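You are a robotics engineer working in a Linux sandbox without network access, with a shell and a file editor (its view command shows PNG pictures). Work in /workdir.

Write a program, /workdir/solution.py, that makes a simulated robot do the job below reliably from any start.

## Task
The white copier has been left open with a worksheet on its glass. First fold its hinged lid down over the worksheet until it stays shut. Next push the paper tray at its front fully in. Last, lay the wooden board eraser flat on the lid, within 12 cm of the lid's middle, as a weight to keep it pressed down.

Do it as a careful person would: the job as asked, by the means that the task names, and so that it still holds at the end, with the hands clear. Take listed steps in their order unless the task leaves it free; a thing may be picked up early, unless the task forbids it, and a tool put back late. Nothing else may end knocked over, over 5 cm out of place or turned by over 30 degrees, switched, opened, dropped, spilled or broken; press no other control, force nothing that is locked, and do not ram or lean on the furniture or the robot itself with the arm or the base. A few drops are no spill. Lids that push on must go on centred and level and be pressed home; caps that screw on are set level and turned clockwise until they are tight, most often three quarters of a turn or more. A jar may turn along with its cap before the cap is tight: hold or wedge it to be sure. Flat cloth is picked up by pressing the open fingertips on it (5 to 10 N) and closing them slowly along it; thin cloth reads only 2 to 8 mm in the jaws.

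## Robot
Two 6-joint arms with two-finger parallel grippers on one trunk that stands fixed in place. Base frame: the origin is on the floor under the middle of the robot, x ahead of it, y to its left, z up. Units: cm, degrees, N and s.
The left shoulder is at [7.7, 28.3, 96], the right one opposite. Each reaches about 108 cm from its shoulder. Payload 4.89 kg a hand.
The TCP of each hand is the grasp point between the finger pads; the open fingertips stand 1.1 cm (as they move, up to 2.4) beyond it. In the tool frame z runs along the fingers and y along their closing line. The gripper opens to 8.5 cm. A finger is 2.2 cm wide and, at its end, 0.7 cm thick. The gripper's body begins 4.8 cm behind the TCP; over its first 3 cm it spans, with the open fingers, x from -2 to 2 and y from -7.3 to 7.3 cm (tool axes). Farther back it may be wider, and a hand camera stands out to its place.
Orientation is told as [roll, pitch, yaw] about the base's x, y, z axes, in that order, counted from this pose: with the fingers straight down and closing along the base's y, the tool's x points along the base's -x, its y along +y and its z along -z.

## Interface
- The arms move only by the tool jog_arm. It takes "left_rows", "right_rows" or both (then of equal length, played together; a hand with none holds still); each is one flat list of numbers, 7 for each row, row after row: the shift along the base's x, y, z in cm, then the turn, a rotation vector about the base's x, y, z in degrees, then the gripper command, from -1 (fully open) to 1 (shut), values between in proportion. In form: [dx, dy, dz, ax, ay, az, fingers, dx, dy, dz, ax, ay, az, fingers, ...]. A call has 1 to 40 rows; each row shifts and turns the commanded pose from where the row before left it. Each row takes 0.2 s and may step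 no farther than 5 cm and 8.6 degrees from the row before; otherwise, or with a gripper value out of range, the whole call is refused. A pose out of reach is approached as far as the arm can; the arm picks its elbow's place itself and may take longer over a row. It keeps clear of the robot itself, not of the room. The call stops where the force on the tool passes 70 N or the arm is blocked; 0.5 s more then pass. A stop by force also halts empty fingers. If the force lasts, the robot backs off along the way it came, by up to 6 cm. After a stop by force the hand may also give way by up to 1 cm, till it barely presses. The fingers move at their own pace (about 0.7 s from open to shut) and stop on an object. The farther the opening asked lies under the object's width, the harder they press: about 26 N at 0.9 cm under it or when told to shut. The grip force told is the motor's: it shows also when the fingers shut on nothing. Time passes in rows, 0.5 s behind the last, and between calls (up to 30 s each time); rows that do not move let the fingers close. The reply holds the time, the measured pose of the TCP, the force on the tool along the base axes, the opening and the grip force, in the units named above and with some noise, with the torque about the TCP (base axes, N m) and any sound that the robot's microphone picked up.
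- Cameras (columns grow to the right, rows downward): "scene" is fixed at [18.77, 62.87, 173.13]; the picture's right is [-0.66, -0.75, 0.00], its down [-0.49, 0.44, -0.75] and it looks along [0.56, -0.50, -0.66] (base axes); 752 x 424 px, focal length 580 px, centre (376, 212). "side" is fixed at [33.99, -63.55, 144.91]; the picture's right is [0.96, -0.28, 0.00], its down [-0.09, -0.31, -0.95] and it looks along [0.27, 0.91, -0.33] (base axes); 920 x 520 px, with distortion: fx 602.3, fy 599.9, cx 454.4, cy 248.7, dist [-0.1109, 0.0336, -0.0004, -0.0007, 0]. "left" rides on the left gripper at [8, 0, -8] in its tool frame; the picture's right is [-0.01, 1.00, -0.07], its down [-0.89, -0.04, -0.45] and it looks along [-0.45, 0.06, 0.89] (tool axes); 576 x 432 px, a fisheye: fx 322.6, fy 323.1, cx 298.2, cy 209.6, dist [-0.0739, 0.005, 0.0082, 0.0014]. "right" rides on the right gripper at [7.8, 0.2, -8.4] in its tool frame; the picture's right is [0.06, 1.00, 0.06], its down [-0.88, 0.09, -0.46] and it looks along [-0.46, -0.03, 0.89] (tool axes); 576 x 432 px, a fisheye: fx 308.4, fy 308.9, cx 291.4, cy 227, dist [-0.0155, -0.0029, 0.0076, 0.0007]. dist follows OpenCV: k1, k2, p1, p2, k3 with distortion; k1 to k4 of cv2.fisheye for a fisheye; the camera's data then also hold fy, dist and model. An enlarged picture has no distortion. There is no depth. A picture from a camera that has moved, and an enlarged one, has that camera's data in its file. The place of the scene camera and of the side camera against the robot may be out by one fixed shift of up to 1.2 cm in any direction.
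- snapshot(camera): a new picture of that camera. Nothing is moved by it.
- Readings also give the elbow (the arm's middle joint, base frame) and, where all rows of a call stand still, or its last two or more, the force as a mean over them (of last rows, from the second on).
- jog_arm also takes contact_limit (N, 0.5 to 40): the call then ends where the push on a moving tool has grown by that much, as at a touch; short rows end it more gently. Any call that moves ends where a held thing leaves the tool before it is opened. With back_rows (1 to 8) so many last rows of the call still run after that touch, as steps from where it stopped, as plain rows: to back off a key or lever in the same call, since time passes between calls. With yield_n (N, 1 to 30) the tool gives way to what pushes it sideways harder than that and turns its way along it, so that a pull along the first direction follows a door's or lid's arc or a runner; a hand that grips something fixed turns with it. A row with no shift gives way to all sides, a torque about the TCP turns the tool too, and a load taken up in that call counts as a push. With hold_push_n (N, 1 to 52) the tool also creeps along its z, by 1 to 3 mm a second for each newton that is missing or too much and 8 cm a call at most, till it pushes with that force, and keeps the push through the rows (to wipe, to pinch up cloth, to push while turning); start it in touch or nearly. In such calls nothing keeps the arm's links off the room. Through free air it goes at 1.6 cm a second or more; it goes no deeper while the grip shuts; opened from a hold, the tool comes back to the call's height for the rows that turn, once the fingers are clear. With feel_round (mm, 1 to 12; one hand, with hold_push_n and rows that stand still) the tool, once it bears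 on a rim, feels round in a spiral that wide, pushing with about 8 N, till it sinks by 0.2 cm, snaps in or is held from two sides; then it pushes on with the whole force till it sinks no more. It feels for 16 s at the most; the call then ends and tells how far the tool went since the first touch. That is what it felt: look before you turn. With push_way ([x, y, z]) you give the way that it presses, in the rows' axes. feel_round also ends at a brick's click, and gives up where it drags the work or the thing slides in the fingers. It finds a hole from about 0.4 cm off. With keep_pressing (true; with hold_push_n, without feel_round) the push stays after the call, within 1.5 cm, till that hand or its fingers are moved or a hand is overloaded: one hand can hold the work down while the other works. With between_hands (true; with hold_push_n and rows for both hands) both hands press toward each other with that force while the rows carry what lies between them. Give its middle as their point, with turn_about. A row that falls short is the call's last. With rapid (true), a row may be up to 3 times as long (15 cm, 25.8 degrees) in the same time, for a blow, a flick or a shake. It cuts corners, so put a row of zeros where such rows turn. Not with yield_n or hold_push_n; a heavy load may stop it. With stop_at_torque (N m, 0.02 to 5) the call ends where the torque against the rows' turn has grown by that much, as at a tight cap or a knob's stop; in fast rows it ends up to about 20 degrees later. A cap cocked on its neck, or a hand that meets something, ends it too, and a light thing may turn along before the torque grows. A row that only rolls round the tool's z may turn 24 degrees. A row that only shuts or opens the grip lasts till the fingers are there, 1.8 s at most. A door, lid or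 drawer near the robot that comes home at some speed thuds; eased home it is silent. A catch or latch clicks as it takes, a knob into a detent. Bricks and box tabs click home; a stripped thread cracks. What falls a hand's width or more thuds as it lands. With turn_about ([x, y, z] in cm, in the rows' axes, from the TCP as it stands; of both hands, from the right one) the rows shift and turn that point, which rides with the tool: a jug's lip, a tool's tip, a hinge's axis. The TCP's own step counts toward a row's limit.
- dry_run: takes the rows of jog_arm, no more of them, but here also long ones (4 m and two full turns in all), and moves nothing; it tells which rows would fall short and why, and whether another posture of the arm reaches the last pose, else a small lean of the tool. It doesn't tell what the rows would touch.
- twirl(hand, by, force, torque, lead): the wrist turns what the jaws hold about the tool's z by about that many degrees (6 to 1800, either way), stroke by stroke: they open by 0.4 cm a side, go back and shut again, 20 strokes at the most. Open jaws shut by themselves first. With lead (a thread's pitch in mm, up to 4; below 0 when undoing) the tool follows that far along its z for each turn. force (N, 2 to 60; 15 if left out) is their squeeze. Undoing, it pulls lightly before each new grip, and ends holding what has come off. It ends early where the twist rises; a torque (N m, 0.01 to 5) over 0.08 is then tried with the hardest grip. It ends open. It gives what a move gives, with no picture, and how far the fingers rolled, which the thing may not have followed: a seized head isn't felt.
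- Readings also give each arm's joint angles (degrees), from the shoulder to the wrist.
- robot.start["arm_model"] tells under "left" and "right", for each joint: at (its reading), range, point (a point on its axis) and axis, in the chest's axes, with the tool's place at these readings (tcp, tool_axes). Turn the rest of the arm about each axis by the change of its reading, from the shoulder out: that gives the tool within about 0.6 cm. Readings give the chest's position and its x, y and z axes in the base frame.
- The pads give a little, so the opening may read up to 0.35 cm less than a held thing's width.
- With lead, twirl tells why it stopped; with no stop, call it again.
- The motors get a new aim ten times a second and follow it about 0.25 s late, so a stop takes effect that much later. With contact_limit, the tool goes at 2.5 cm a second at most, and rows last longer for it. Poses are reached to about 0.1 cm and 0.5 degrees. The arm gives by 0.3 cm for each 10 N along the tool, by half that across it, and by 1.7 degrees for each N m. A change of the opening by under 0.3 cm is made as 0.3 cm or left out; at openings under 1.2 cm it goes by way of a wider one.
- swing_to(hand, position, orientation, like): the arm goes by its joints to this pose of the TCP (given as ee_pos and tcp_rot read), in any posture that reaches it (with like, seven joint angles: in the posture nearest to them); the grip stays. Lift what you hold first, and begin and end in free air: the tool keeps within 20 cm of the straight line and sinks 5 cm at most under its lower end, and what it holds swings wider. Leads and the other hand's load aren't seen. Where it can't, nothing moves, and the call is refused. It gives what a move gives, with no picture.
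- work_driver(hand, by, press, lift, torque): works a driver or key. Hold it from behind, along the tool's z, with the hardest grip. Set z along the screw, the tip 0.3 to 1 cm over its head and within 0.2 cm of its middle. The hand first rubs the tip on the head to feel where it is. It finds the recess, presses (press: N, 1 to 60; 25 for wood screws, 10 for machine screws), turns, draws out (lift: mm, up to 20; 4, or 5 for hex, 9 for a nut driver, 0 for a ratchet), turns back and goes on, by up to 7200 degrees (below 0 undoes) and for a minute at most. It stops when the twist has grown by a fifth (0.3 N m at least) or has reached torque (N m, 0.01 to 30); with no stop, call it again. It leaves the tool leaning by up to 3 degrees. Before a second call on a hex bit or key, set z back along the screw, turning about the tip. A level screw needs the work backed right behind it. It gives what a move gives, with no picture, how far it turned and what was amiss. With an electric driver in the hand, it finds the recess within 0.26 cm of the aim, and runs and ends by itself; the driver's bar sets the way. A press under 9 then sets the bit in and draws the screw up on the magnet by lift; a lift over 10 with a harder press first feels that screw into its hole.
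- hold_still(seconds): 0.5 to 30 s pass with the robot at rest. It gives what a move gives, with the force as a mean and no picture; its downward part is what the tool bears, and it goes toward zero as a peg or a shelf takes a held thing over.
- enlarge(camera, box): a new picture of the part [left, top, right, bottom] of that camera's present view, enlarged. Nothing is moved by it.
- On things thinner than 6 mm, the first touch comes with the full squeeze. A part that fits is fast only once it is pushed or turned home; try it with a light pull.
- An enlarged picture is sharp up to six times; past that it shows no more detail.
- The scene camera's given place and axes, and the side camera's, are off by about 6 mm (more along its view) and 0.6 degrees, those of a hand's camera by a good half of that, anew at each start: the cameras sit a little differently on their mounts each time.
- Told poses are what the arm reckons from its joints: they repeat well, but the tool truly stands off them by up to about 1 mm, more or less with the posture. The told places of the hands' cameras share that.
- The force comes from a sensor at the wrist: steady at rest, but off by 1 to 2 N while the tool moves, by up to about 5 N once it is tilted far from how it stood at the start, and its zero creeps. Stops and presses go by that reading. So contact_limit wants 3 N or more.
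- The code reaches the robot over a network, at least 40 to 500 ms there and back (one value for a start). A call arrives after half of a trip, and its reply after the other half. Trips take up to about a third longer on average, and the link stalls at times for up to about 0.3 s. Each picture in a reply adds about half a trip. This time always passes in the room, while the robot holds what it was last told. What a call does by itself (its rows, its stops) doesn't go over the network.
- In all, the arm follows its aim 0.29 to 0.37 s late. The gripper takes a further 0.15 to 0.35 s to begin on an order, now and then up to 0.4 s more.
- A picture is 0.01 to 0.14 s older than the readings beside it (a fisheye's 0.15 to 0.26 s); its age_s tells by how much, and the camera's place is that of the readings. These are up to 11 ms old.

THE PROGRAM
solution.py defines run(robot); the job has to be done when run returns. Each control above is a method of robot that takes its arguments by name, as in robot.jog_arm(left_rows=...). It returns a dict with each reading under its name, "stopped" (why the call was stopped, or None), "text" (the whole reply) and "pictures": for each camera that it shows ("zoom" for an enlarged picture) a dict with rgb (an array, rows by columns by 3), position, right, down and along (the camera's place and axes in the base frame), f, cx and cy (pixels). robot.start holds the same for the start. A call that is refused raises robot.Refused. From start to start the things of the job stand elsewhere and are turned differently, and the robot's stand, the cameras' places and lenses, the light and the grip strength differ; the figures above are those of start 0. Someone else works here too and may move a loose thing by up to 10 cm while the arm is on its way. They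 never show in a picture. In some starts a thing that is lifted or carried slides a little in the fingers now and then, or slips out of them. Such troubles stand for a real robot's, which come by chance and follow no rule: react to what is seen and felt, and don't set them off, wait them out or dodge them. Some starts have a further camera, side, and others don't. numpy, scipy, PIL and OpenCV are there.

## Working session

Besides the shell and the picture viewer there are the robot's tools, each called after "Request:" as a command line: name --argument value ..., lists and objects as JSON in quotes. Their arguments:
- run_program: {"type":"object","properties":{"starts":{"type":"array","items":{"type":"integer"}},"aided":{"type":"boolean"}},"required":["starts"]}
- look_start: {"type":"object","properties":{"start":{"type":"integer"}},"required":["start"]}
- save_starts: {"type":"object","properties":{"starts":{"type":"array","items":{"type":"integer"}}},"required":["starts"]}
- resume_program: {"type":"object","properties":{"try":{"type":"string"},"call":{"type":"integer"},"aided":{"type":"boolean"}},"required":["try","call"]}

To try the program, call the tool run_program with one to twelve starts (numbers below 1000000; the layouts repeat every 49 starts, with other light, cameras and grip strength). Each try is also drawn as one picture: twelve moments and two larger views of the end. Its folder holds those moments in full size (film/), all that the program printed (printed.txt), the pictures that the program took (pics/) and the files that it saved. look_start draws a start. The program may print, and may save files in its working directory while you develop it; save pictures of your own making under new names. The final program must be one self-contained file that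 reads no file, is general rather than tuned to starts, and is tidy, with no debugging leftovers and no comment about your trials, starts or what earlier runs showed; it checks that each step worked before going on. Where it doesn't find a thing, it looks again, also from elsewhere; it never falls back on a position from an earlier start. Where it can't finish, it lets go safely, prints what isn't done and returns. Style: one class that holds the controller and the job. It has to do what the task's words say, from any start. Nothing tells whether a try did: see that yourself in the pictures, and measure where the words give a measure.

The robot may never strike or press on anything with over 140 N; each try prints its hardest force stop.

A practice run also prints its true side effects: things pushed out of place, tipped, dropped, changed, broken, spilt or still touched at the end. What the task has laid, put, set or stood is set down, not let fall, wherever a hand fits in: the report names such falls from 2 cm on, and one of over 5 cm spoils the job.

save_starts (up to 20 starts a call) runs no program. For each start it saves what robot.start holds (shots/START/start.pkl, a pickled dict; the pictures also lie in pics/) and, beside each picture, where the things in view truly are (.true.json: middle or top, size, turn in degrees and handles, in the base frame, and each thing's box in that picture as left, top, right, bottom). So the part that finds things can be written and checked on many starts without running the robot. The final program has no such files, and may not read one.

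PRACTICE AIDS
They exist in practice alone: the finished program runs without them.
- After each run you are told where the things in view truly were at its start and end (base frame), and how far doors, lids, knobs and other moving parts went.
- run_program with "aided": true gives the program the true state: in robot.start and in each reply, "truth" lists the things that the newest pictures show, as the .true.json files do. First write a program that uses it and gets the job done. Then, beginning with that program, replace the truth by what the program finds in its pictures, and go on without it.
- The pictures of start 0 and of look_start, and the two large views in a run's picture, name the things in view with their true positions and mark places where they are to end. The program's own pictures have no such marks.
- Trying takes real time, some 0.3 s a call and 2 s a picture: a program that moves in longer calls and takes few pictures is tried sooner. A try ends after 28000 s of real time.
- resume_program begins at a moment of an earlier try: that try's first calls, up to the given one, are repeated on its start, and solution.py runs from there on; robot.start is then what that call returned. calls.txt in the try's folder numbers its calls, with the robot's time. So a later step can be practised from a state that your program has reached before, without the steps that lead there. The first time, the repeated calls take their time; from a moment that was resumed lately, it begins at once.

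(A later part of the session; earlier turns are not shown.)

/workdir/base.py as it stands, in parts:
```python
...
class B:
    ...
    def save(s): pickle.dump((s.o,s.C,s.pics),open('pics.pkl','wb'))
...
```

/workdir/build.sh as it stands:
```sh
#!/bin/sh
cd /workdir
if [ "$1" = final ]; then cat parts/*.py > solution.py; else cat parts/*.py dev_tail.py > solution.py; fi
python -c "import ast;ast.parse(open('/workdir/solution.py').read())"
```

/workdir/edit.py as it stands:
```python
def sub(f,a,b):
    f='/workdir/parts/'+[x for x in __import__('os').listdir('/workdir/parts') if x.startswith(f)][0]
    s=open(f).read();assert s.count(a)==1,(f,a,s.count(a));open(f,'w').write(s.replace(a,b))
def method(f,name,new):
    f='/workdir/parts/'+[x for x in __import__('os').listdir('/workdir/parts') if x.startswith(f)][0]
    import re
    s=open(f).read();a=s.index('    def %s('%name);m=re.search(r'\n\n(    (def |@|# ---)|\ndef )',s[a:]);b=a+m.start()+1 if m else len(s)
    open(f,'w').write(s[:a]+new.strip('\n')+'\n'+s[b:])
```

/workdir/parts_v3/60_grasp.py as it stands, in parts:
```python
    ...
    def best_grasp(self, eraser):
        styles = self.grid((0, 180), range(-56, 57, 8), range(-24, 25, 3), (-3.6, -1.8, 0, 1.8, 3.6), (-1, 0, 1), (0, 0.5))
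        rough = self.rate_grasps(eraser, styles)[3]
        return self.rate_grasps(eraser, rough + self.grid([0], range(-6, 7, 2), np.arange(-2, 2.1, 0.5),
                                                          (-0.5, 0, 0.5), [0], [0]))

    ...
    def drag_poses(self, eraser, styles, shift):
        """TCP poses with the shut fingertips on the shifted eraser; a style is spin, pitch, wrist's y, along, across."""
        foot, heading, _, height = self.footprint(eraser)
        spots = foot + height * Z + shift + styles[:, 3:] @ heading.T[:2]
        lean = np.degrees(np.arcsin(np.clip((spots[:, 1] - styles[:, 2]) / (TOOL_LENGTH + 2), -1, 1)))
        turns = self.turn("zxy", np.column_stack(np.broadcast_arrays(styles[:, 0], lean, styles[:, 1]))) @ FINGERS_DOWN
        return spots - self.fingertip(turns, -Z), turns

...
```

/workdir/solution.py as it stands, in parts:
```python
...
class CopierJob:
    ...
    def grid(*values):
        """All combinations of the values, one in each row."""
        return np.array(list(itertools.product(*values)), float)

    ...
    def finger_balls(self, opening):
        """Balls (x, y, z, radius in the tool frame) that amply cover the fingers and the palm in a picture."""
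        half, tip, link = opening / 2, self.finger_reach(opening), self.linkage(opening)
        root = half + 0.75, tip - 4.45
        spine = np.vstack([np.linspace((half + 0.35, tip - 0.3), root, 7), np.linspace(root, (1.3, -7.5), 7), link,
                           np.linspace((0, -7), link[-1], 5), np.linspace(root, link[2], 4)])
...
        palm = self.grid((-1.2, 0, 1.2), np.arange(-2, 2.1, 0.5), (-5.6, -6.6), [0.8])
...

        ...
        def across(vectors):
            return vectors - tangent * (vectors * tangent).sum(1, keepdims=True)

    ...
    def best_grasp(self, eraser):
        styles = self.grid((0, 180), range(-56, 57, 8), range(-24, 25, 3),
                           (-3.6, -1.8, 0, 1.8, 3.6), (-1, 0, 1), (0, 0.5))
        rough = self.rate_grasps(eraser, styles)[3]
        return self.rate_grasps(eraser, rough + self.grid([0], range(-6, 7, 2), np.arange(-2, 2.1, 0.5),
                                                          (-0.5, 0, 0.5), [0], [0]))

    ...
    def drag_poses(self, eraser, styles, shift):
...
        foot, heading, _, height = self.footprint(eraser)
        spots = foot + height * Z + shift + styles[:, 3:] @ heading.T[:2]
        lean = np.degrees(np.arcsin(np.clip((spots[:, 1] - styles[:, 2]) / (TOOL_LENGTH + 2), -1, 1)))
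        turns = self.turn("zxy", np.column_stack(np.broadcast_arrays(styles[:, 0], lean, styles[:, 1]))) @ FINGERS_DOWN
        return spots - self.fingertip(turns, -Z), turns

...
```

```bash
cd /workdir && python - <<'E'
from edit import *
import glob
sub('30','''        palm = self.grid((-1.2, 0, 1.2), np.arange(-2, 2.1, 0.5), (-5.6, -6.6), [0.8])
        return np.vstack([palm, *((x, side * y, z, 0.8) for y, z in spine for x in (-0.8, 0.1, 0.95) for side in (-1, 1))])''',
'''        fingers = [(x, side * y, z, 0.8) for y, z in spine for x in (-0.8, 0.1, 0.95) for side in (-1, 1)]
        palm = self.grid((-1.2, 0, 1.2), np.arange(-2, 2.1, 0.5), (-5.6, -6.6), [0.8])
        return np.vstack([fingers, palm])''')
sub('60','''range(-24, 25, 3), (-3.6, -1.8, 0, 1.8, 3.6), (-1, 0, 1), (0, 0.5))''','''range(-24, 25, 3),
                           (-3.6, -1.8, 0, 1.8, 3.6), (-1, 0, 1), (0, 0.5))''')
sub('60','''"""TCP poses with the shut fingertips on the shifted eraser; a style is spin, pitch, wrist's y, along, across."""''',
'''"""TCP poses with the fingertips on the shifted eraser; a style is spin, pitch, wrist's y, along, across."""''')
F=sorted(glob.glob('parts/*.py'))
for f in F:
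    s=open(f).read().strip('\n');open(f,'w').write(s+('\n' if f==F[-1] else '\n\n'))
E
./build.sh final; awk 'length>120{print FILENAME": "FNR": "length}' solution.py; cat > lint.py <<'E'
import ast,re
src=open('solution.py').read();t=ast.parse(src)
loads=[n.id for n in ast.walk(t) if isinstance(n,ast.Name) and isinstance(n.ctx,ast.Load)];attrs=[n.attr for n in ast.walk(t) if isinstance(n,ast.Attribute) and isinstance(n.ctx,ast.Load)]
for n in t.body:
    if isinstance(n,ast.Assign):
        for x in ast.walk(n.targets[0]):
            if isinstance(x,ast.Name) and x.id not in loads: print('unused const',x.id)
    if isinstance(n,(ast.Import,ast.ImportFrom)):
        for a in n.names:
            if (a.asname or a.name) not in loads: print('unused import',a.name)
c=[n for n in t.body if isinstance(n,ast.ClassDef)][0];defs={f.name for f in c.body if isinstance(f,ast.FunctionDef)}
stored={n.attr for n in ast.walk(c) if isinstance(n,ast.Attribute) and isinstance(n.ctx,ast.Store)}
for a in stored-set(attrs): print('unused attr',a)
for n in ast.walk(c):
    if isinstance(n,ast.Attribute) and getattr(n.value,'id','')=='self' and n.attr not in defs|stored: print('undefined',n.attr)
for f in c.body:
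    if isinstance(f,ast.FunctionDef):
        if f.name not in attrs and f.name!='__init__': print('unused method',f.name)
        L={n.id for n in ast.walk(f) if isinstance(n,ast.Name) and isinstance(n.ctx,ast.Load)}
        for v in ({n.id for n in ast.walk(f) if isinstance(n,ast.Name) and isinstance(n.ctx,ast.Store)}|{a.arg for a in f.args.args})-L-{'_'}: print('unused local',f.name,v)
print(len(src.split('\n')),'lines',len(defs),'methods; no doc:',[f.name for f in c.body if isinstance(f,ast.FunctionDef) and not ast.get_docstring(f)])
print([l for l in src.split('\n') if re.search(r'open\(|truth|print\(| $',l)])
E
python lint.py; ./build.sh
```

```text
unused import least_squares
unused method force
unused local between self
1308 lines 98 methods; no doc: ['__init__', 'look', 'look_round', 'behind_lid', 'on_side', 'joints', 'force', 'other', 'shift', 'begin_stroke', 'best_grasp', 'leave_strip', 'holds', 'eraser_is_laid', 'work']
['    def footprint(self, eraser):', '        foot, heading, width, height = self.footprint(eraser)', '        foot, heading, _, height = self.footprint(eraser)', '        foot, heading, width, height = self.footprint(eraser)', '            print(f"Nothing is done: {trouble}.")', '                print(f"Not done: {\', \'.join(list(steps)[index:])} ({trouble}).")', '            print(f"Not done: take the hands clear ({trouble}).")']
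```

Request:
run_program --starts '[74,75,76,77,78,79,80,81,82,83,84,68]'

```text
start 74: the program ran to its end; ended at 164 s after 66 calls; force stops 0; side effects: none; picture: runs/034_start74/film.png
truly, at the start (base frame, cm): copier lid middle [79.6, -36.2, 102.2], turned to 44.1 degrees (shut 0.0, open 80.0); copier paper tray middle [61.0, -30.9, 81.7], slid to 10.55 (shut 0.0, open 22.0); board eraser middle [77.2, -61.4, 82.3], turned 105.0 degrees
truly, at the end (base frame, cm): copier lid middle [76.2, -36.0, 92.0], turned to -0.0 degrees (shut 0.0, open 80.0); copier paper tray middle [71.5, -31.5, 81.7], slid to 0.0 (shut 0.0, open 22.0); board eraser middle [76.2, -35.7, 94.5], turned 106.0 degrees
truly, parts that move: copier lid turns from 0 (shut) to 80 (open) degrees: 44.1 at the start, -0 to 44.1 on the way, -0 at the end; copier paper tray slides from 0 (shut) to 220 (open) mm: 105.5 at the start, -0 to 105.5 on the way, 0 at the end; copier power key slides from 0 (shut) to 3 (open) mm: -0 at the start, -0 to -0 on the way, -0 at the end; copier copy key slides from 0 (shut) to 3 (open) mm: -0 at the start, -0 to -0 on the way, -0 at the end

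start 75: the program ran to its end; ended at 158 s after 62 calls; force stops 0; side effects: none; picture: runs/034_start75/film.png
truly, at the start (base frame, cm): copier lid middle [80.0, -39.2, 101.9], turned to 44.8 degrees (shut 0.0, open 80.0); copier paper tray middle [60.2, -35.4, 81.2], slid to 11.27 (shut 0.0, open 22.0); board eraser middle [74.8, -62.2, 81.9], turned 23.0 degrees
truly, at the end (base frame, cm): copier lid middle [76.5, -39.2, 91.5], turned to -0.0 degrees (shut 0.0, open 80.0); copier paper tray middle [71.4, -35.1, 81.2], slid to 0.0 (shut 0.0, open 22.0); board eraser middle [76.4, -39.1, 94.1], turned 22.0 degrees
truly, parts that move: copier lid turns from 0 (shut) to 80 (open) degrees: 44.8 at the start, -0 to 44.8 on the way, -0 at the end; copier paper tray slides from 0 (shut) to 220 (open) mm: 112.7 at the start, -0 to 112.7 on the way, 0 at the end; copier power key slides from 0 (shut) to 3 (open) mm: -0 at the start, -0 to -0 on the way, -0 at the end; copier copy key slides from 0 (shut) to 3 (open) mm: -0 at the start, -0 to -0 on the way, -0 at the end

start 76: the program ran to its end; ended at 171 s after 65 calls; force stops 0; side effects: none; picture: runs/034_start76/film.png
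truly, at the start (base frame, cm): copier lid middle [81.7, 30.1, 103.2], turned to 54.8 degrees (shut 0.0, open 80.0); copier paper tray middle [63.8, 17.9, 80.7], slid to 10.98 (shut 0.0, open 22.0); board eraser middle [91.5, 4.8, 81.4], turned -171.0 degrees
truly, at the end (base frame, cm): copier lid middle [78.0, 26.2, 91.0], turned to -0.0 degrees (shut 0.0, open 80.0); copier paper tray middle [71.5, 25.7, 80.7], slid to 0.0 (shut 0.0, open 22.0); board eraser middle [74.9, 23.6, 93.6], turned -171.0 degrees; copier copy key middle [57.0, 35.5, 89.9], slid to -0.0 (shut 0.0, open 0.3)
truly, parts that move: copier lid turns from 0 (shut) to 80 (open) degrees: 54.8 at the start, -0 to 54.8 on the way, -0 at the end; copier paper tray slides from 0 (shut) to 220 (open) mm: 109.8 at the start, -0 to 109.8 on the way, 0 at the end; copier power key slides from 0 (shut) to 3 (open) mm: -0 at the start, -0 to -0 on the way, -0 at the end; copier copy key slides from 0 (shut) to 3 (open) mm: -0 at the start, -0 to -0 on the way, -0 at the end

start 77: the program ran to its end; ended at 165 s after 69 calls; force stops 0; side effects: none; picture: runs/034_start77/film.png
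truly, at the start (base frame, cm): copier lid middle [80.0, 26.1, 102.9], turned to 55.6 degrees (shut 0.0, open 80.0); copier paper tray middle [61.5, 16.4, 80.4], slid to 10.0 (shut 0.0, open 22.0); board eraser middle [93.0, 2.3, 81.1], turned 78.0 degrees
truly, at the end (base frame, cm): copier lid middle [75.7, 22.6, 90.7], turned to -0.0 degrees (shut 0.0, open 80.0); copier paper tray middle [69.2, 22.8, 80.4], slid to 0.0 (shut 0.0, open 22.0); board eraser middle [75.6, 22.8, 93.3], turned 78.0 degrees
truly, parts that move: copier lid turns from 0 (shut) to 80 (open) degrees: 55.6 at the start, -0 to 55.6 on the way, -0 at the end; copier paper tray slides from 0 (shut) to 220 (open) mm: 100 at the start, -0 to 100 on the way, 0 at the end; copier power key slides from 0 (shut) to 3 (open) mm: -0 at the start, -0 to -0 on the way, -0 at the end; copier copy key slides from 0 (shut) to 3 (open) mm: -0 at the start, -0 to -0 on the way, -0 at the end

start 78: the program ran to its end; ended at 139 s after 61 calls; force stops 0; side effects: none; picture: runs/034_start78/film.png
truly, at the start (base frame, cm): copier lid middle [79.0, 25.3, 101.5], turned to 45.0 degrees (shut 0.0, open 80.0); copier paper tray middle [63.7, 16.5, 80.8], slid to 8.64 (shut 0.0, open 22.0); board eraser middle [91.0, 2.7, 81.5], turned 82.0 degrees
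truly, at the end (base frame, cm): copier lid middle [76.4, 22.9, 91.1], turned to -0.0 degrees (shut 0.0, open 80.0); copier paper tray middle [69.9, 22.5, 80.8], slid to 0.0 (shut 0.0, open 22.0); board eraser middle [74.8, 21.5, 93.7], turned 82.0 degrees
truly, parts that move: copier lid turns from 0 (shut) to 80 (open) degrees: 45 at the start, -0 to 45 on the way, -0 at the end; copier paper tray slides from 0 (shut) to 220 (open) mm: 86.4 at the start, -0 to 86.4 on the way, 0 at the end; copier power key slides from 0 (shut) to 3 (open) mm: -0 at the start, -0 to -0 on the way, -0 at the end; copier copy key slides from 0 (shut) to 3 (open) mm: -0 at the start, -0 to -0 on the way, -0 at the end

start 79: the program ran to its end; ended at 640 s after 221 calls; force stops 1, the hardest at 70 N; side effects: none; picture: runs/034_start79/film.png
truly, at the start (base frame, cm): copier lid middle [92.6, -16.1, 102.9], turned to 48.3 degrees (shut 0.0, open 80.0); copier paper tray middle [73.3, -13.2, 81.6], slid to 10.0 (shut 0.0, open 22.0); board eraser middle [88.5, -39.1, 82.3], turned 13.0 degrees
truly, at the end (base frame, cm): copier lid middle [88.5, -16.4, 91.9], turned to -0.0 degrees (shut 0.0, open 80.0); copier paper tray middle [83.2, -12.5, 81.6], slid to 0.0 (shut 0.0, open 22.0); board eraser middle [88.3, -16.2, 94.5], turned -4.0 degrees
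truly, parts that move: copier lid turns from 0 (shut) to 80 (open) degrees: 48.3 at the start, -0 to 48.3 on the way, -0 at the end; copier paper tray slides from 0 (shut) to 220 (open) mm: 100 at the start, -0 to 100 on the way, 0 at the end; copier power key slides from 0 (shut) to 3 (open) mm: -0 at the start, -0 to -0 on the way, -0 at the end; copier copy key slides from 0 (shut) to 3 (open) mm: -0 at the start, -0 to -0 on the way, -0 at the end

start 80: the program ran to its end; ended at 174 s after 63 calls; force stops 0; side effects: none; picture: runs/034_start80/film.png
truly, at the start (base frame, cm): copier lid middle [79.3, -29.1, 101.4], turned to 46.1 degrees (shut 0.0, open 80.0); copier paper tray middle [61.7, -26.9, 80.5], slid to 8.53 (shut 0.0, open 22.0); board eraser middle [73.4, -55.6, 81.1], turned 13.0 degrees; framed tulip picture middle [70.1, -67.9, 133.2], turned -173.0 degrees
truly, at the end (base frame, cm): copier lid middle [75.6, -29.6, 90.8], turned to -0.0 degrees (shut 0.0, open 80.0); copier paper tray middle [70.2, -25.9, 80.5], slid to 0.0 (shut 0.0, open 22.0); board eraser middle [75.4, -29.3, 93.3], turned 13.0 degrees; framed tulip picture middle [70.1, -67.9, 133.2], turned -173.0 degrees
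truly, parts that move: copier lid turns from 0 (shut) to 80 (open) degrees: 46.1 at the start, -0 to 46.1 on the way, -0 at the end; copier paper tray slides from 0 (shut) to 220 (open) mm: 85.3 at the start, -0 to 85.3 on the way, 0 at the end; copier power key slides from 0 (shut) to 3 (open) mm: -0 at the start, -0 to -0 on the way, -0 at the end; copier copy key slides from 0 (shut) to 3 (open) mm: -0 at the start, -0 to -0 on the way, -0 at the end

start 81: the program ran to its end; ended at 227 s after 84 calls; force stops 0; side effects: none; picture: runs/034_start81/film.png
truly, at the start (base frame, cm): copier lid middle [105.2, -25.6, 103.5], turned to 55.2 degrees (shut 0.0, open 80.0); copier paper tray middle [85.7, -19.8, 81.0], slid to 9.5 (shut 0.0, open 22.0); board eraser middle [98.7, -49.2, 81.7], turned 2.0 degrees
truly, at the end (base frame, cm): copier lid middle [100.6, -25.4, 91.3], turned to -0.0 degrees (shut 0.0, open 80.0); copier paper tray middle [95.9, -21.0, 81.0], slid to 0.0 (shut 0.0, open 22.0); board eraser middle [99.8, -25.1, 93.9], turned 1.0 degrees
truly, parts that move: copier lid turns from 0 (shut) to 80 (open) degrees: 55.2 at the start, -0 to 55.2 on the way, -0 at the end; copier paper tray slides from 0 (shut) to 220 (open) mm: 95 at the start, -0 to 95 on the way, 0 at the end; copier power key slides from 0 (shut) to 3 (open) mm: -0 at the start, -0 to -0 on the way, -0 at the end; copier copy key slides from 0 (shut) to 3 (open) mm: -0 at the start, -0 to -0 on the way, -0 at the end

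start 82: the program ran to its end; ended at 135 s after 59 calls; force stops 0; side effects: none; picture: runs/034_start82/film.png
truly, at the start (base frame, cm): copier lid middle [81.3, 23.2, 100.9], turned to 44.3 degrees (shut 0.0, open 80.0); copier paper tray middle [64.3, 11.7, 80.3], slid to 11.69 (shut 0.0, open 22.0); board eraser middle [96.4, 1.3, 81.0], turned 50.0 degrees
truly, at the end (base frame, cm): copier lid middle [78.9, 20.7, 90.6], turned to -0.0 degrees (shut 0.0, open 80.0); copier paper tray middle [72.4, 20.1, 80.3], slid to 0.0 (shut 0.0, open 22.0); board eraser middle [78.6, 20.6, 93.2], turned 50.0 degrees; copier copy key middle [57.8, 29.7, 89.5], slid to -0.0 (shut 0.0, open 0.3)
truly, parts that move: copier lid turns from 0 (shut) to 80 (open) degrees: 44.3 at the start, -0 to 44.3 on the way, -0 at the end; copier paper tray slides from 0 (shut) to 220 (open) mm: 116.9 at the start, -0 to 116.9 on the way, 0 at the end; copier power key slides from 0 (shut) to 3 (open) mm: -0 at the start, -0 to -0 on the way, -0 at the end; copier copy key slides from 0 (shut) to 3 (open) mm: -0 at the start, -0 to -0 on the way, -0 at the end

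start 83: the program ran to its end; ended at 178 s after 70 calls; force stops 0; side effects: none; picture: runs/034_start83/film.png
truly, at the start (base frame, cm): copier lid middle [81.0, -28.1, 102.4], turned to 54.4 degrees (shut 0.0, open 80.0); copier paper tray middle [60.6, -25.6, 80.1], slid to 10.0 (shut 0.0, open 22.0); board eraser middle [75.2, -51.9, 80.8], turned 15.0 degrees; framed tulip picture middle [69.2, -66.7, 132.8], turned -175.0 degrees
truly, at the end (base frame, cm): copier lid middle [75.8, -28.5, 90.4], turned to -0.0 degrees (shut 0.0, open 80.0); copier paper tray middle [70.5, -24.8, 80.1], slid to 0.0 (shut 0.0, open 22.0); board eraser middle [75.9, -28.3, 93.0], turned 15.0 degrees; framed tulip picture middle [69.2, -66.7, 132.8], turned -175.0 degrees
truly, parts that move: copier lid turns from 0 (shut) to 80 (open) degrees: 54.4 at the start, -0 to 54.4 on the way, -0 at the end; copier paper tray slides from 0 (shut) to 220 (open) mm: 100 at the start, -0 to 100 on the way, 0 at the end; copier power key slides from 0 (shut) to 3 (open) mm: -0 at the start, -0 to -0 on the way, -0 at the end; copier copy key slides from 0 (shut) to 3 (open) mm: -0 at the start, -0 to -0 on the way, -0 at the end

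start 84: the program ran to its end; ended at 182 s after 72 calls; force stops 0; side effects: none; picture: runs/034_start84/film.png
truly, at the start (base frame, cm): copier lid middle [85.8, 50.2, 103.5], turned to 50.0 degrees (shut 0.0, open 80.0); copier paper tray middle [69.4, 41.4, 81.9], slid to 8.7 (shut 0.0, open 22.0); board eraser middle [96.9, 29.6, 82.6], turned 56.0 degrees
truly, at the end (base frame, cm): copier lid middle [82.5, 47.3, 92.2], turned to -0.0 degrees (shut 0.0, open 80.0); copier paper tray middle [75.9, 47.2, 81.9], slid to 0.0 (shut 0.0, open 22.0); board eraser middle [82.7, 47.2, 94.8], turned 57.0 degrees
truly, parts that move: copier lid turns from 0 (shut) to 80 (open) degrees: 50 at the start, -0 to 50 on the way, -0 at the end; copier paper tray slides from 0 (shut) to 220 (open) mm: 87 at the start, -0 to 87 on the way, 0 at the end; copier power key slides from 0 (shut) to 3 (open) mm: -0 at the start, -0 to -0 on the way, -0 at the end; copier copy key slides from 0 (shut) to 3 (open) mm: -0 at the start, -0 to -0 on the way, -0 at the end

start 68: the program ran to its end; ended at 181 s after 72 calls; force stops 0; side effects: none; picture: runs/034_start68/film.png
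truly, at the start (base frame, cm): copier lid middle [79.4, -32.1, 103.8], turned to 55.7 degrees (shut 0.0, open 80.0); copier paper tray middle [60.0, -29.6, 81.2], slid to 8.66 (shut 0.0, open 22.0); board eraser middle [72.4, -58.9, 81.9], turned -164.0 degrees; framed tulip picture middle [67.4, -70.8, 133.9], turned -175.0 degrees
truly, at the end (base frame, cm): copier lid middle [73.9, -32.6, 91.5], turned to -0.0 degrees (shut 0.0, open 80.0); copier paper tray middle [68.6, -28.8, 81.2], slid to 0.0 (shut 0.0, open 22.0); board eraser middle [73.7, -32.3, 94.1], turned -164.0 degrees; framed tulip picture middle [67.4, -70.8, 133.9], turned -175.0 degrees
truly, parts that move: copier lid turns from 0 (shut) to 80 (open) degrees: 55.7 at the start, -0 to 55.7 on the way, -0 at the end; copier paper tray slides from 0 (shut) to 220 (open) mm: 86.6 at the start, -0 to 86.6 on the way, 0 at the end; copier power key slides from 0 (shut) to 3 (open) mm: -0 at the start, -0 to -0 on the way, -0 at the end; copier copy key slides from 0 (shut) to 3 (open) mm: -0 at the start, -0 to -0 on the way, -0 at the end
```

```bash
cd /workdir && python odd.py 034 | cut -c1-170 | head -40; grep -E "^(ERASER|GRASP|DRAG|TROUBLE|SURVEY)" runs/034_start79/printed.txt | sed 's/  */ /g;s/ tilt 0//;s/^GRASP merit \([^ ]*\) room \([^ ]*\).*/G \1 \2/;s/^SURVEY.*/S/;s/ERASER/E/' | tr '\n' '|' | sed 's/DRAG/\nDRAG/g'
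```

```text
68 d0 p2 s2 short -0.18 -0.62 cop 0.90 0.84 grasp 1.32/1.90 0.62/0.98 F 1 L23 T6 S2 P3 L3 W0 
      ERASER None 
74 d0 p1 s1 short -0.02 -0.16 cop 0.87 0.82 grasp 1.30/2.20 F 1 L3 T3 S1 P1 L2 W1
75 d0 p1 s1 short -0.01 -0.38 cop 0.86 0.83 grasp 0.91/1.10 F 3 L24 T10 S2 P2 L2 W1 
      TRAY 68.3 l 26 [-37.77 0.73 -10.51] F [-10.4 -1.4 -0.3] op 0.0 gap -1.51 7 heard: thud stopped in row 15 (left hand): the force on the tool changed by as 
76 d0 p1 s1 short -0.04 -0.45 cop 0.94 0.89 grasp 1.03/1.39 F 1 L3 T6 S1 P5 L2 W1
77 d0 p1 s2 short -0.03 -0.38 cop 0.89 0.86 grasp 1.24/2.18 F 2 L2 T16 S3 L1 W1
78 d0 p1 s1 short -0.26 -0.26 cop 0.90 0.84 grasp 1.05/1.43 F 2 L18 T8 S2 P2 L2 W1
79 d13 p1 s6 short -0.07 -0.25 cop 0.86 0.77 grasp -2.25/-0.97 -2.20/-0.84 -2.19/-0.83 -2.16/-0.80 -2.26/-0.80 -2.17/-0.94 -1.62/-0.45 -1.62/-0.45 -1.40/-0.46 -1.37/-0.43
      ERASER None  
      ERASER None  
      ERASER None  
      ERASER None  
      TROUBLE RuntimeError('no hand fits in beside the eraser')
80 d0 p1 s1 short 0.14 -0.46 cop 0.90 0.87 grasp 1.24/1.60 F 1 L3 T6 S2 P2 L2 W0
81 d1 p2 s1 short -0.03 -0.08 cop 0.91 0.88 grasp -1.87/-0.73 0.27/0.98 0.26/1.00 F 2 L17 T4 S2 D16 P4 L3 W1 
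      PICK 144.5 r 30 [-28.34 -27.73 -4.24] F [-0.7 -0.9 -1.5] op 7.0 gap -0.17 7 stopped in row 6 (right hand): the force on the tool changed by as muc 
      PICK 146.1 r 35 [-28.39 -27.72 -4.32] F [-2.9 -1.9 -0.6] op 7.0 gap -0.31 7 stopped in row 4 (right hand): the force on the tool changed by as muc 
        REFUSED jog_arm row 1 steps farther than a row can; nothing moved 
      TROUBLE Refused('row 1 steps farther than a row can; nothing moved')
82 d0 p1 s1 short -0.14 -0.53 cop 0.91 0.85 grasp 1.15/1.44 F 2 L21 T5 S3 P6 L3 W1
83 d1 p1 s1 short -0.14 -0.38 cop 0.89 0.85 grasp 0.44/0.92 1.26/1.67 F 1 L5 T3 S1 D15 P2 L1 W1
84 d0 p1 s2 short -0.34 0.07 cop 0.92 0.87 grasp 0.89/1.27 F 1 L20 T15 S3 L2 W1
S|E [-15.89 -26.92 -10.49] 8 |G -2.25 -0.97|
DRAG right [ 60. -10. -24.5 -2. 0. ] [-7.61 -1.68 0. ] 15.0|E [-15.9 -26.84 -10.47] 8 |E None |S|E [-15.92 -26.71 -10.49] 11 |G -2.20 -0.84|
DRAG right [120. -10. -24.5 0. 0. ] [-7.58 -1.89 0. ] 15.0|E [-15.87 -26.64 -10.47] 11 |E [-16.11 -26.72 -10.47] 11 |G -2.19 -0.83|
DRAG right [120. -10. -24.5 0. 0. ] [-7.39 -1.88 0. ] 22.0|E [-16.1 -26.72 -10.45] 12 |E [-16.31 -26.77 -10.45] 11 |G -2.16 -0.80|
DRAG right [120. -10. -24.5 0. 0. ] [-7.19 -1.83 0. ] 30.0|E [-16.28 -26.75 -10.44] 11 |E [-16.3 -26.77 -10.43] 11 |G -2.26 -0.80|
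DRAG right [120. -10. -24.5 0. 0. ] [-7.2 -1.83 0. ] 30.0|E [-16.32 -26.73 -10.48] 12 |E [-16.56 -26.83 -10.48] 11 |G -2.17 -0.94|
DRAG right [ 60. -10. -24.5 -2. 0. ] [-6.94 -1.77 0. ] 30.0|E [-16.61 -26.82 -10.47] 11 |E None |S|E [-18.26 -27.52 -10.49] 11 |G -1.62 -0.45|
DRAG right [ 60. -10. -24.5 0. 0. ] [-5.24 -1.08 0. ] 30.0|E [-18.3 -27.51 -10.48] 11 |E None |S|E [-18.34 -27.53 -10.49] 11 |G -1.62 -0.45|
DRAG right [ 60. -10. -24.5 0. 0. ] [-5.16 -1.07 0. ] 30.0|E [-18.37 -27.5 -10.48] 11 |E [-19.08 -27.9 -10.47] 11 |G -1.40 -0.46|
DRAG right [ 60. -10. -23.7 -2. 0. ] [-4.42 -0.7 0. ] 30.0|E [-19.07 -27.92 -10.46] 10 |E None |S|E [-19.34 -27.94 -10.49] 11 |G -1.37 -0.43|
DRAG right [ 60. -10. -23.7 -2. 0. ] [-4.16 -0.66 0. ] 30.0|E [-11.57 -29.4 -10.49] 10 |G -0.63 0.09|TROUBLE RuntimeError('no hand fits in beside the eraser')|S|E [-11.67 -29.42 -10.49] 10 |G -0.60 0.11|
DRAG right [ 90. -10. -23.7 0. 0. ] [-11.83 0.82 0. ] 15.0|E [-11.65 -29.36 -10.47] 10 |E [-11.63 -30.28 -10.47] 0 |G -0.55 0.25|
DRAG right [ 90. -10. -23.7 0. 0. ] [-11.87 1.68 0. ] 22.0|E [-11.66 -30.24 -10.45] 0 |E [-11.22 -31.03 -10.45] -7 |G 0.27 0.58|
DRAG right [ 90. -10. -23.7 0. 0. ] [-12.28 2.43 0. ] 30.0|E [-11.17 -30.98 -10.44] -7 |E [-11.14 -30.99 -10.44] -9 |G 0.29 0.59|E [-11.18 -30.9 -10.43] -9 |E [-14.6 -4.01 1.69] -8 |
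```

```bash
cd /workdir && f=runs/034_start79/printed.txt; sed -n '/^DRAG/,$p' $f | grep -vE "^(  plan|GRASP|COPIER)" | sed 's/  */ /g;s/stopped in row/ST/;s/(right hand): the force on the tool changed.*//;s/op 0.0 //' | cut -c1-130 | awk '/^DRAG/{n++} n<=1||n==4||n==5||n==6' | head -70; grep -n "70 N\|passed\|leant" $f | head -5 | cut -c1-250; grep -n -B4 -m1 "stops so far" $f | cut -c1-250
```

```text
DRAG right [ 60. -10. -24.5 -2. 0. ] [-7.61 -1.68 0. ] 15.0
 106.4 r 8 [-16.62 -21.75 6.47] F [-1.9 0.5 0.2] gap 3.56 
 112.5 r 16 [-17.68 -27.28 -3.28] F [-1.6 0.7 0.1] gap 1.31 15
 view 18 right
ERASER [-15.9 -26.84 -10.47] 8 tilt 0 
 117.8 r 20 [-17.67 -27.28 -6.37] F [-1.1 -0.5 0.7] gap 0.93 4 ST 18 
 125.0 r 31 [-25.8 -29.55 -8.72] F [-0.6 -0.4 0.5] gap 1.03 
 127.2 r 4 [-25.78 -29.54 -5.7 ] F [-0.4 -0.3 -0.3] gap 1.18 15
 view 19 right
ERASER None 
SURVEY right [-16. -23.5 -8.8]
 131.3 r 5 [-25.45 -27.84 -1.88] F [-0.8 -0.3 0.2] gap 2.58 15
 132.9 r 1 [-25.54 -27.48 -0.71] F [-1. -0.4 0.1] gap 3.03 
 136.6 r 6 [-25.2 -25. 4.39] F [-0.7 -0.9 1.4] gap 2.76 15
 140.9 r 15 [-22.16 -20.94 14.42] F [-1.4 -0.7 -0.7] gap 5.10 
 view 20 right
ERASER [-15.92 -26.71 -10.49] 11 tilt 0 
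DRAG right [120. -10. -24.5 0. 0. ] [-7.19 -1.83 0. ] 30.0
 209.7 r 16 [-15.58 -27.19 -3.1 ] F [-0.9 -0. -0.2] gap 1.01 15
 view 25 right
ERASER [-16.28 -26.75 -10.44] 11 tilt 0 
 215.4 r 21 [-15.58 -27.19 -6.22] F [-5. 0.6 7.3] gap 0.90 4 ST 19 
 221.2 r 30 [-19.95 -28.19 -6.18] F [-1.1 -0. 1.2] gap 0.99 stops so far: 1, the hardest at 70 N ST 25 (right hand): the force on 
 223.5 r 4 [-19.92 -28.25 -3.25] F [-1. -0. -0.6] gap 1.22 15 stops so far: 1, the hardest at 70 N
 view 26 right
ERASER [-16.3 -26.77 -10.43] 11 tilt 0 
DRAG right [120. -10. -24.5 0. 0. ] [-7.2 -1.83 0. ] 30.0
 234.3 r 13 [-15.55 -27.09 -3.17] F [-0.9 -0.2 -0.1] gap 1.14 15 stops so far: 1, the hardest at 70 N
 view 27 right
ERASER [-16.32 -26.73 -10.48] 12 tilt 0 
 239.6 r 20 [-15.62 -27.1 -6.22] F [-2.7 1.1 3.5] gap 0.90 4 stops so far: 1, the hardest at 70 N ST 17 
 246.5 r 30 [-22.86 -28.84 -6.25] F [-7.7 1.7 30.4] gap 0.99 stops so far: 1, the hardest at 70 N
 248.7 r 4 [-22.85 -28.96 -4.94] F [-0.3 -0.3 -0.7] gap 1.05 15 stops so far: 1, the hardest at 70 N
 view 28 right
ERASER [-16.56 -26.83 -10.48] 11 tilt 0 
DRAG right [ 60. -10. -24.5 -2. 0. ] [-6.94 -1.77 0. ] 30.0
 258.4 r 9 [-20.8 -27.24 -3.37] F [-1.5 0.2 -0.6] gap 2.51 15 stops so far: 1, the hardest at 70 N
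 261.0 r 6 [-19.82 -26.89 -3.43] F [-0.9 -0.3 0.1] gap 2.63 stops so far: 1, the hardest at 70 N
 265.7 r 17 [-18.37 -27.44 -3.26] F [-1.8 -0.6 0.1] gap 1.21 15 stops so far: 1, the hardest at 70 N
 view 29 right
ERASER [-16.61 -26.82 -10.47] 11 tilt 0 
 271.3 r 21 [-18.32 -27.4 -6.38] F [-1.6 -0.1 1. ] gap 0.94 4 stops so far: 1, the hardest at 70 N ST 19 
 278.2 r 29 [-25.71 -29.4 -6.51] F [-9. 3.2 26.4] gap 1.11 stops so far: 1, the hardest at 70 N
 280.5 r 4 [-25.66 -29.61 -4.98] F [-0.9 -0.1 -0.8] gap 1.05 15 stops so far: 1, the hardest at 70 N
 view 30 right
ERASER None 
SURVEY right [-16. -23.5 -8.8]
 286.8 r 11 [-25.26 -25.13 3.82] F [-1.7 -0.6 -0.1] gap 2.63 15 stops so far: 1, the hardest at 70 N
 291.3 r 15 [-22.23 -20.93 14.42] F [-1.4 0.6 0.4] gap 5.11 stops so far: 1, the hardest at 70 N
 view 31 right
ERASER [-18.26 -27.52 -10.49] 11 tilt 0 
105:  221.2 r 30 [-19.95 -28.19  -6.18] F [-1.1 -0.   1.2] op 0.0 gap 0.99  stops so far: 1, the hardest at 70 N stopped in row 25 (right hand): the force on the tool passed its limit
106:  223.5 r 4 [-19.92 -28.25  -3.25] F [-1.  -0.  -0.6] op 0.0 gap 1.22 15 stops so far: 1, the hardest at 70 N
112:  234.3 r 13 [-15.55 -27.09  -3.17] F [-0.9 -0.2 -0.1] op 0.0 gap 1.14 15 stops so far: 1, the hardest at 70 N
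115:  239.6 r 20 [-15.62 -27.1   -6.22] F [-2.7  1.1  3.5] op 0.0 gap 0.90 4 stops so far: 1, the hardest at 70 N stopped in row 17 (right hand): the force on the tool changed by as mu
116:  246.5 r 30 [-22.86 -28.84  -6.25] F [-7.7  1.7 30.4] op 0.0 gap 0.99  stops so far: 1, the hardest at 70 N
101-  209.7 r 16 [-15.58 -27.19  -3.1 ] F [-0.9 -0.  -0.2] op 0.0 gap 1.01 15
102-   view 25 right
103-ERASER [-16.28 -26.75 -10.44] 11 tilt 0 
104-  215.4 r 21 [-15.58 -27.19  -6.22] F [-5.   0.6  7.3] op 0.0 gap 0.90 4 stopped in row 19 (right hand): the force on the tool changed by as mu
105:  221.2 r 30 [-19.95 -28.19  -6.18] F [-1.1 -0.   1.2] op 0.0 gap 0.99  stops so far: 1, the hardest at 70 N stopped in row 25 (right hand): the force on the tool passed its limit
```

```bash
cd /workdir && f=runs/034_start81/printed.txt; sed -n '/^DRAG/,/^LAY/p' $f | sed 's/  */ /g;s/stopped in row/ST/;s/(right hand): the force on the tool changed.*//;s/op 0.0 //' | cut -c1-130
```

```text
DRAG right [-120. -20. -23.7 0. 0. ] [-9.7 -0.28 0. ] 15.0
 plan 15 0.1s room 1.15
 101.4 r 23 [-13.67 -21.73 6.32] F [-0.1 -0.5 -0.8] gap 3.40 
 107.3 r 13 [-13.86 -27.92 -3.22] F [-0.2 -0.7 -1.1] gap 1.22 15
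 view 18 right
ERASER [-13.73 -28.37 -10.44] 6 tilt 0 
 112.7 r 21 [-13.88 -27.86 -6.41] F [-0. -1. 0.1] gap 0.97 4 ST 20 
 120.8 r 36 [-23.53 -28.39 -6.43] F [ 1.3 0.4 15.9] gap 0.81 
 122.9 r 4 [-23.66 -28.4 -4.43] F [-0.8 -0.7 -0.5] gap 1.12 15
 view 19 right
ERASER [-23.43 -28.92 -10.5 ] 6 tilt 0 
GRASP merit 0.27 room 0.98 right [ 0. 32. 17.5 4.1 0. 0. ] 7.0 0.3s
PICK
 130.8 r 4 [-23.66 -28.4 -4.44] F [-0.6 -1. -1. ] op 7.0 gap 1.12 
 plan 11 0.1s room 0.98
 135.1 r 13 [-28.51 -27.26 -5.05] F [-0. -1.3 -0.5] op 7.0 gap 2.51 15
 136.5 r 1 [-28.87 -27.18 -5.32] F [-0.3 -0.8 -0.6] op 7.0 gap 2.61 
 141.8 r 20 [-28.78 -27.59 -4.29] F [-0.5 -1. -1.8] op 7.0 gap 0.96 15
 view 20 right
ERASER [-23.43 -28.93 -10.51] 6 tilt 0 
 144.5 r 30 [-28.34 -27.73 -4.24] F [-0.7 -0.9 -1.5] op 7.0 gap -0.17 7 ST 6 
 146.1 r 35 [-28.39 -27.72 -4.32] F [-2.9 -1.9 -0.6] op 7.0 gap -0.31 7 ST 4 
 153.9 r 34 [-27.21 -31.13 -4.25] F [-0.9 -1.3 -1.5] op 7.0 gap -0.14 15
 REFUSED jog_arm row 1 steps farther than a row can; nothing moved
TROUBLE Refused('row 1 steps farther than a row can; nothing moved')
GRASP merit 0.26 room 1.00 right [ 0. -32. -18. -4.1 0. 0. ] 7.0 0.3s
PICK
 plan 23 0.2s room -0.14
 163.4 r 16 [-28.04 -32.34 -2.02] F [-0.3 -1.6 -0.7] op 7.0 gap 2.36 15
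 172.2 r 38 [-28.49 -28.29 4.2 ] F [-0.3 -0.3 -0.8] op 7.0 gap 2.85 
 176.9 r 11 [-28.77 -27.55 -4.37] F [-0.5 -0.6 -1. ] op 7.0 gap 0.93 15
 view 21 right
ERASER [-23.26 -28.92 -10.5 ] 6 tilt 0 
 178.6 r 1 [-28.63 -27.63 -4.24] F [ 0.2 -0.5 -1. ] op 7.0 gap 0.97 7
 181.9 r 12 [-28.56 -28.88 -8.56] F [-0.6 -1.1 -1.1] op 7.0 gap 1.05 7
 185.7 r 9 [-28.58 -28.88 -8.55] F [-0.6 -1.2 -1.3] op 5.17 gap 1.05 
 187.4 r 4 [-28.58 -28.88 -8.55] F [-0.9 -0.9 -1.1] op 5.17 gap 1.05 
 190.1 r 9 [-28.46 -28.96 -4.05] F [-0.4 -1.1 -2.3] op 5.17 gap 1.18 15
LAY
```

```bash
cd /workdir && python - <<'E'
from dev import *
from PIL import Image
st,log=pickle.load(open('runs/034_start79/log.pkl','rb'))
ims=[(255*(log[i][1]['rgb']/255.)**.6).astype(np.uint8) for i in (20,25,26,28,29,30)]
Image.fromarray(np.vstack([np.hstack(ims[:3]),np.hstack(ims[3:])])).resize((1440,720)).save('v/a.png')
E
f=runs/034_start79/printed.txt; grep -A1 -E " 4 (stops|stopped)" $f | grep -v "^--" | sed 's/  */ /g;s/ op .*//' | paste - - | cut -c1-130; ls parts_nudge; grep -n "def " parts_nudge/6* parts_nudge/7* | cut -c1-120
```

```text
 117.8 r 20 [-17.67 -27.28 -6.37] F [-1.1 -0.5 0.7]	 125.0 r 31 [-25.8 -29.55 -8.72] F [-0.6 -0.4 0.5]
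 162.2 r 20 [-15.21 -27.07 -6.22] F [-1.8 -0.6 1.7]	 169.4 r 31 [-22.82 -28.77 -6.33] F [-4. 2.2 11.8]
 188.8 r 21 [-15.37 -27.13 -6.23] F [-1.2 0.3 0.7]	 195.8 r 30 [-22.89 -28.73 -6.23] F [-5.7 4. 19.6]
 215.4 r 21 [-15.58 -27.19 -6.22] F [-5. 0.6 7.3]	 221.2 r 30 [-19.95 -28.19 -6.18] F [-1.1 -0. 1.2]
 239.6 r 20 [-15.62 -27.1 -6.22] F [-2.7 1.1 3.5]	 246.5 r 30 [-22.86 -28.84 -6.25] F [-7.7 1.7 30.4]
 271.3 r 21 [-18.32 -27.4 -6.38] F [-1.6 -0.1 1. ]	 278.2 r 29 [-25.71 -29.4 -6.51] F [-9. 3.2 26.4]
 314.0 r 20 [-18.13 -27.72 -6.33] F [-0.4 0.2 1.3]	 319.9 r 24 [-23.12 -28.9 -6.38] F [ 9.8 5.3 31.6]
 355.9 r 21 [-18.26 -27.66 -6.34] F [-1.1 -0.4 0.3]	 361.8 r 24 [-22.9 -28.93 -6.38] F [16.8 4.8 30.9]
 392.6 r 20 [-21.31 -28.8 -6.3 ] F [-1.1 -1. 0.4]	 397.8 r 21 [-25.77 -29.72 -6.31] F [-3. 0.8 31.1]
 464.4 r 20 [-11.42 -29.96 -6.19] F [-0.8 -0.1 0.8]	 469.8 r 21 [-15.59 -29.68 -6.21] F [ 7.4 -0.8 14.6]
 507.0 r 20 [-11.46 -30.7 -6.17] F [-1.7 0.2 1.8]	 512.5 r 22 [-15.49 -30.18 -6.18] F [11.6 -1.9 22.7]
 548.9 r 21 [-11. -31.44 -6.13] F [-2.1 -1. 0.8]	 554.3 r 22 [-15.04 -30.62 -6.2 ] F [15.7 -2.6 28.5]
00_head.py
10_camera.py
15_copier_sight.py
20_eraser_sight.py
30_arm.py
40_motion.py
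45_view.py
50_copier_steps.py
60_grasp.py
70_eraser_steps.py
80_job.py
parts_nudge/60_grasp.py:3:    def footprint(self, eraser):
parts_nudge/60_grasp.py:10:    def grasp_poses(self, eraser, styles):
parts_nudge/60_grasp.py:21:    def rate_grasps(self, eraser, styles):
parts_nudge/60_grasp.py:40:    def best_grasp(self, eraser):
parts_nudge/60_grasp.py:47:    def way_out(turns):
parts_nudge/60_grasp.py:56:    def flat(vector):
parts_nudge/60_grasp.py:60:    def slide(middle, heading, width, tips, steps, friction):
parts_nudge/60_grasp.py:77:    def survey_strip(self):
parts_nudge/60_grasp.py:87:    def nudge_poses(self, eraser, spots, styles, up=0.0):
parts_nudge/60_grasp.py:96:    def nudge_gains(self, eraser):
parts_nudge/60_grasp.py:102:        def worth(middles, headings):
parts_nudge/60_grasp.py:122:    def best_nudge(self, eraser):
parts_nudge/70_eraser_steps.py:4:    def apart(one, two):
parts_nudge/70_eraser_steps.py:9:    def hover(self, hand, place, turn, opening):
parts_nudge/70_eraser_steps.py:23:    def leave_strip(self, hand):
parts_nudge/70_eraser_steps.py:28:    def nudge(self, hand, style, start, end):
parts_nudge/70_eraser_steps.py:40:    def holds(self, hand):
parts_nudge/70_eraser_steps.py:43:    def pick(self, hand, style, opening):
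parts_nudge/70_eraser_steps.py:64:    def lay_pose(self, hand):
parts_nudge/70_eraser_steps.py:83:    def carry(self, hand):
parts_nudge/70_eraser_steps.py:93:    def lay(self, hand):
parts_nudge/70_eraser_steps.py:114:    def let_go(self, hand):
parts_nudge/70_eraser_steps.py:123:    def eraser_is_laid(self):
parts_nudge/70_eraser_steps.py:128:    def lay_eraser(self):
```

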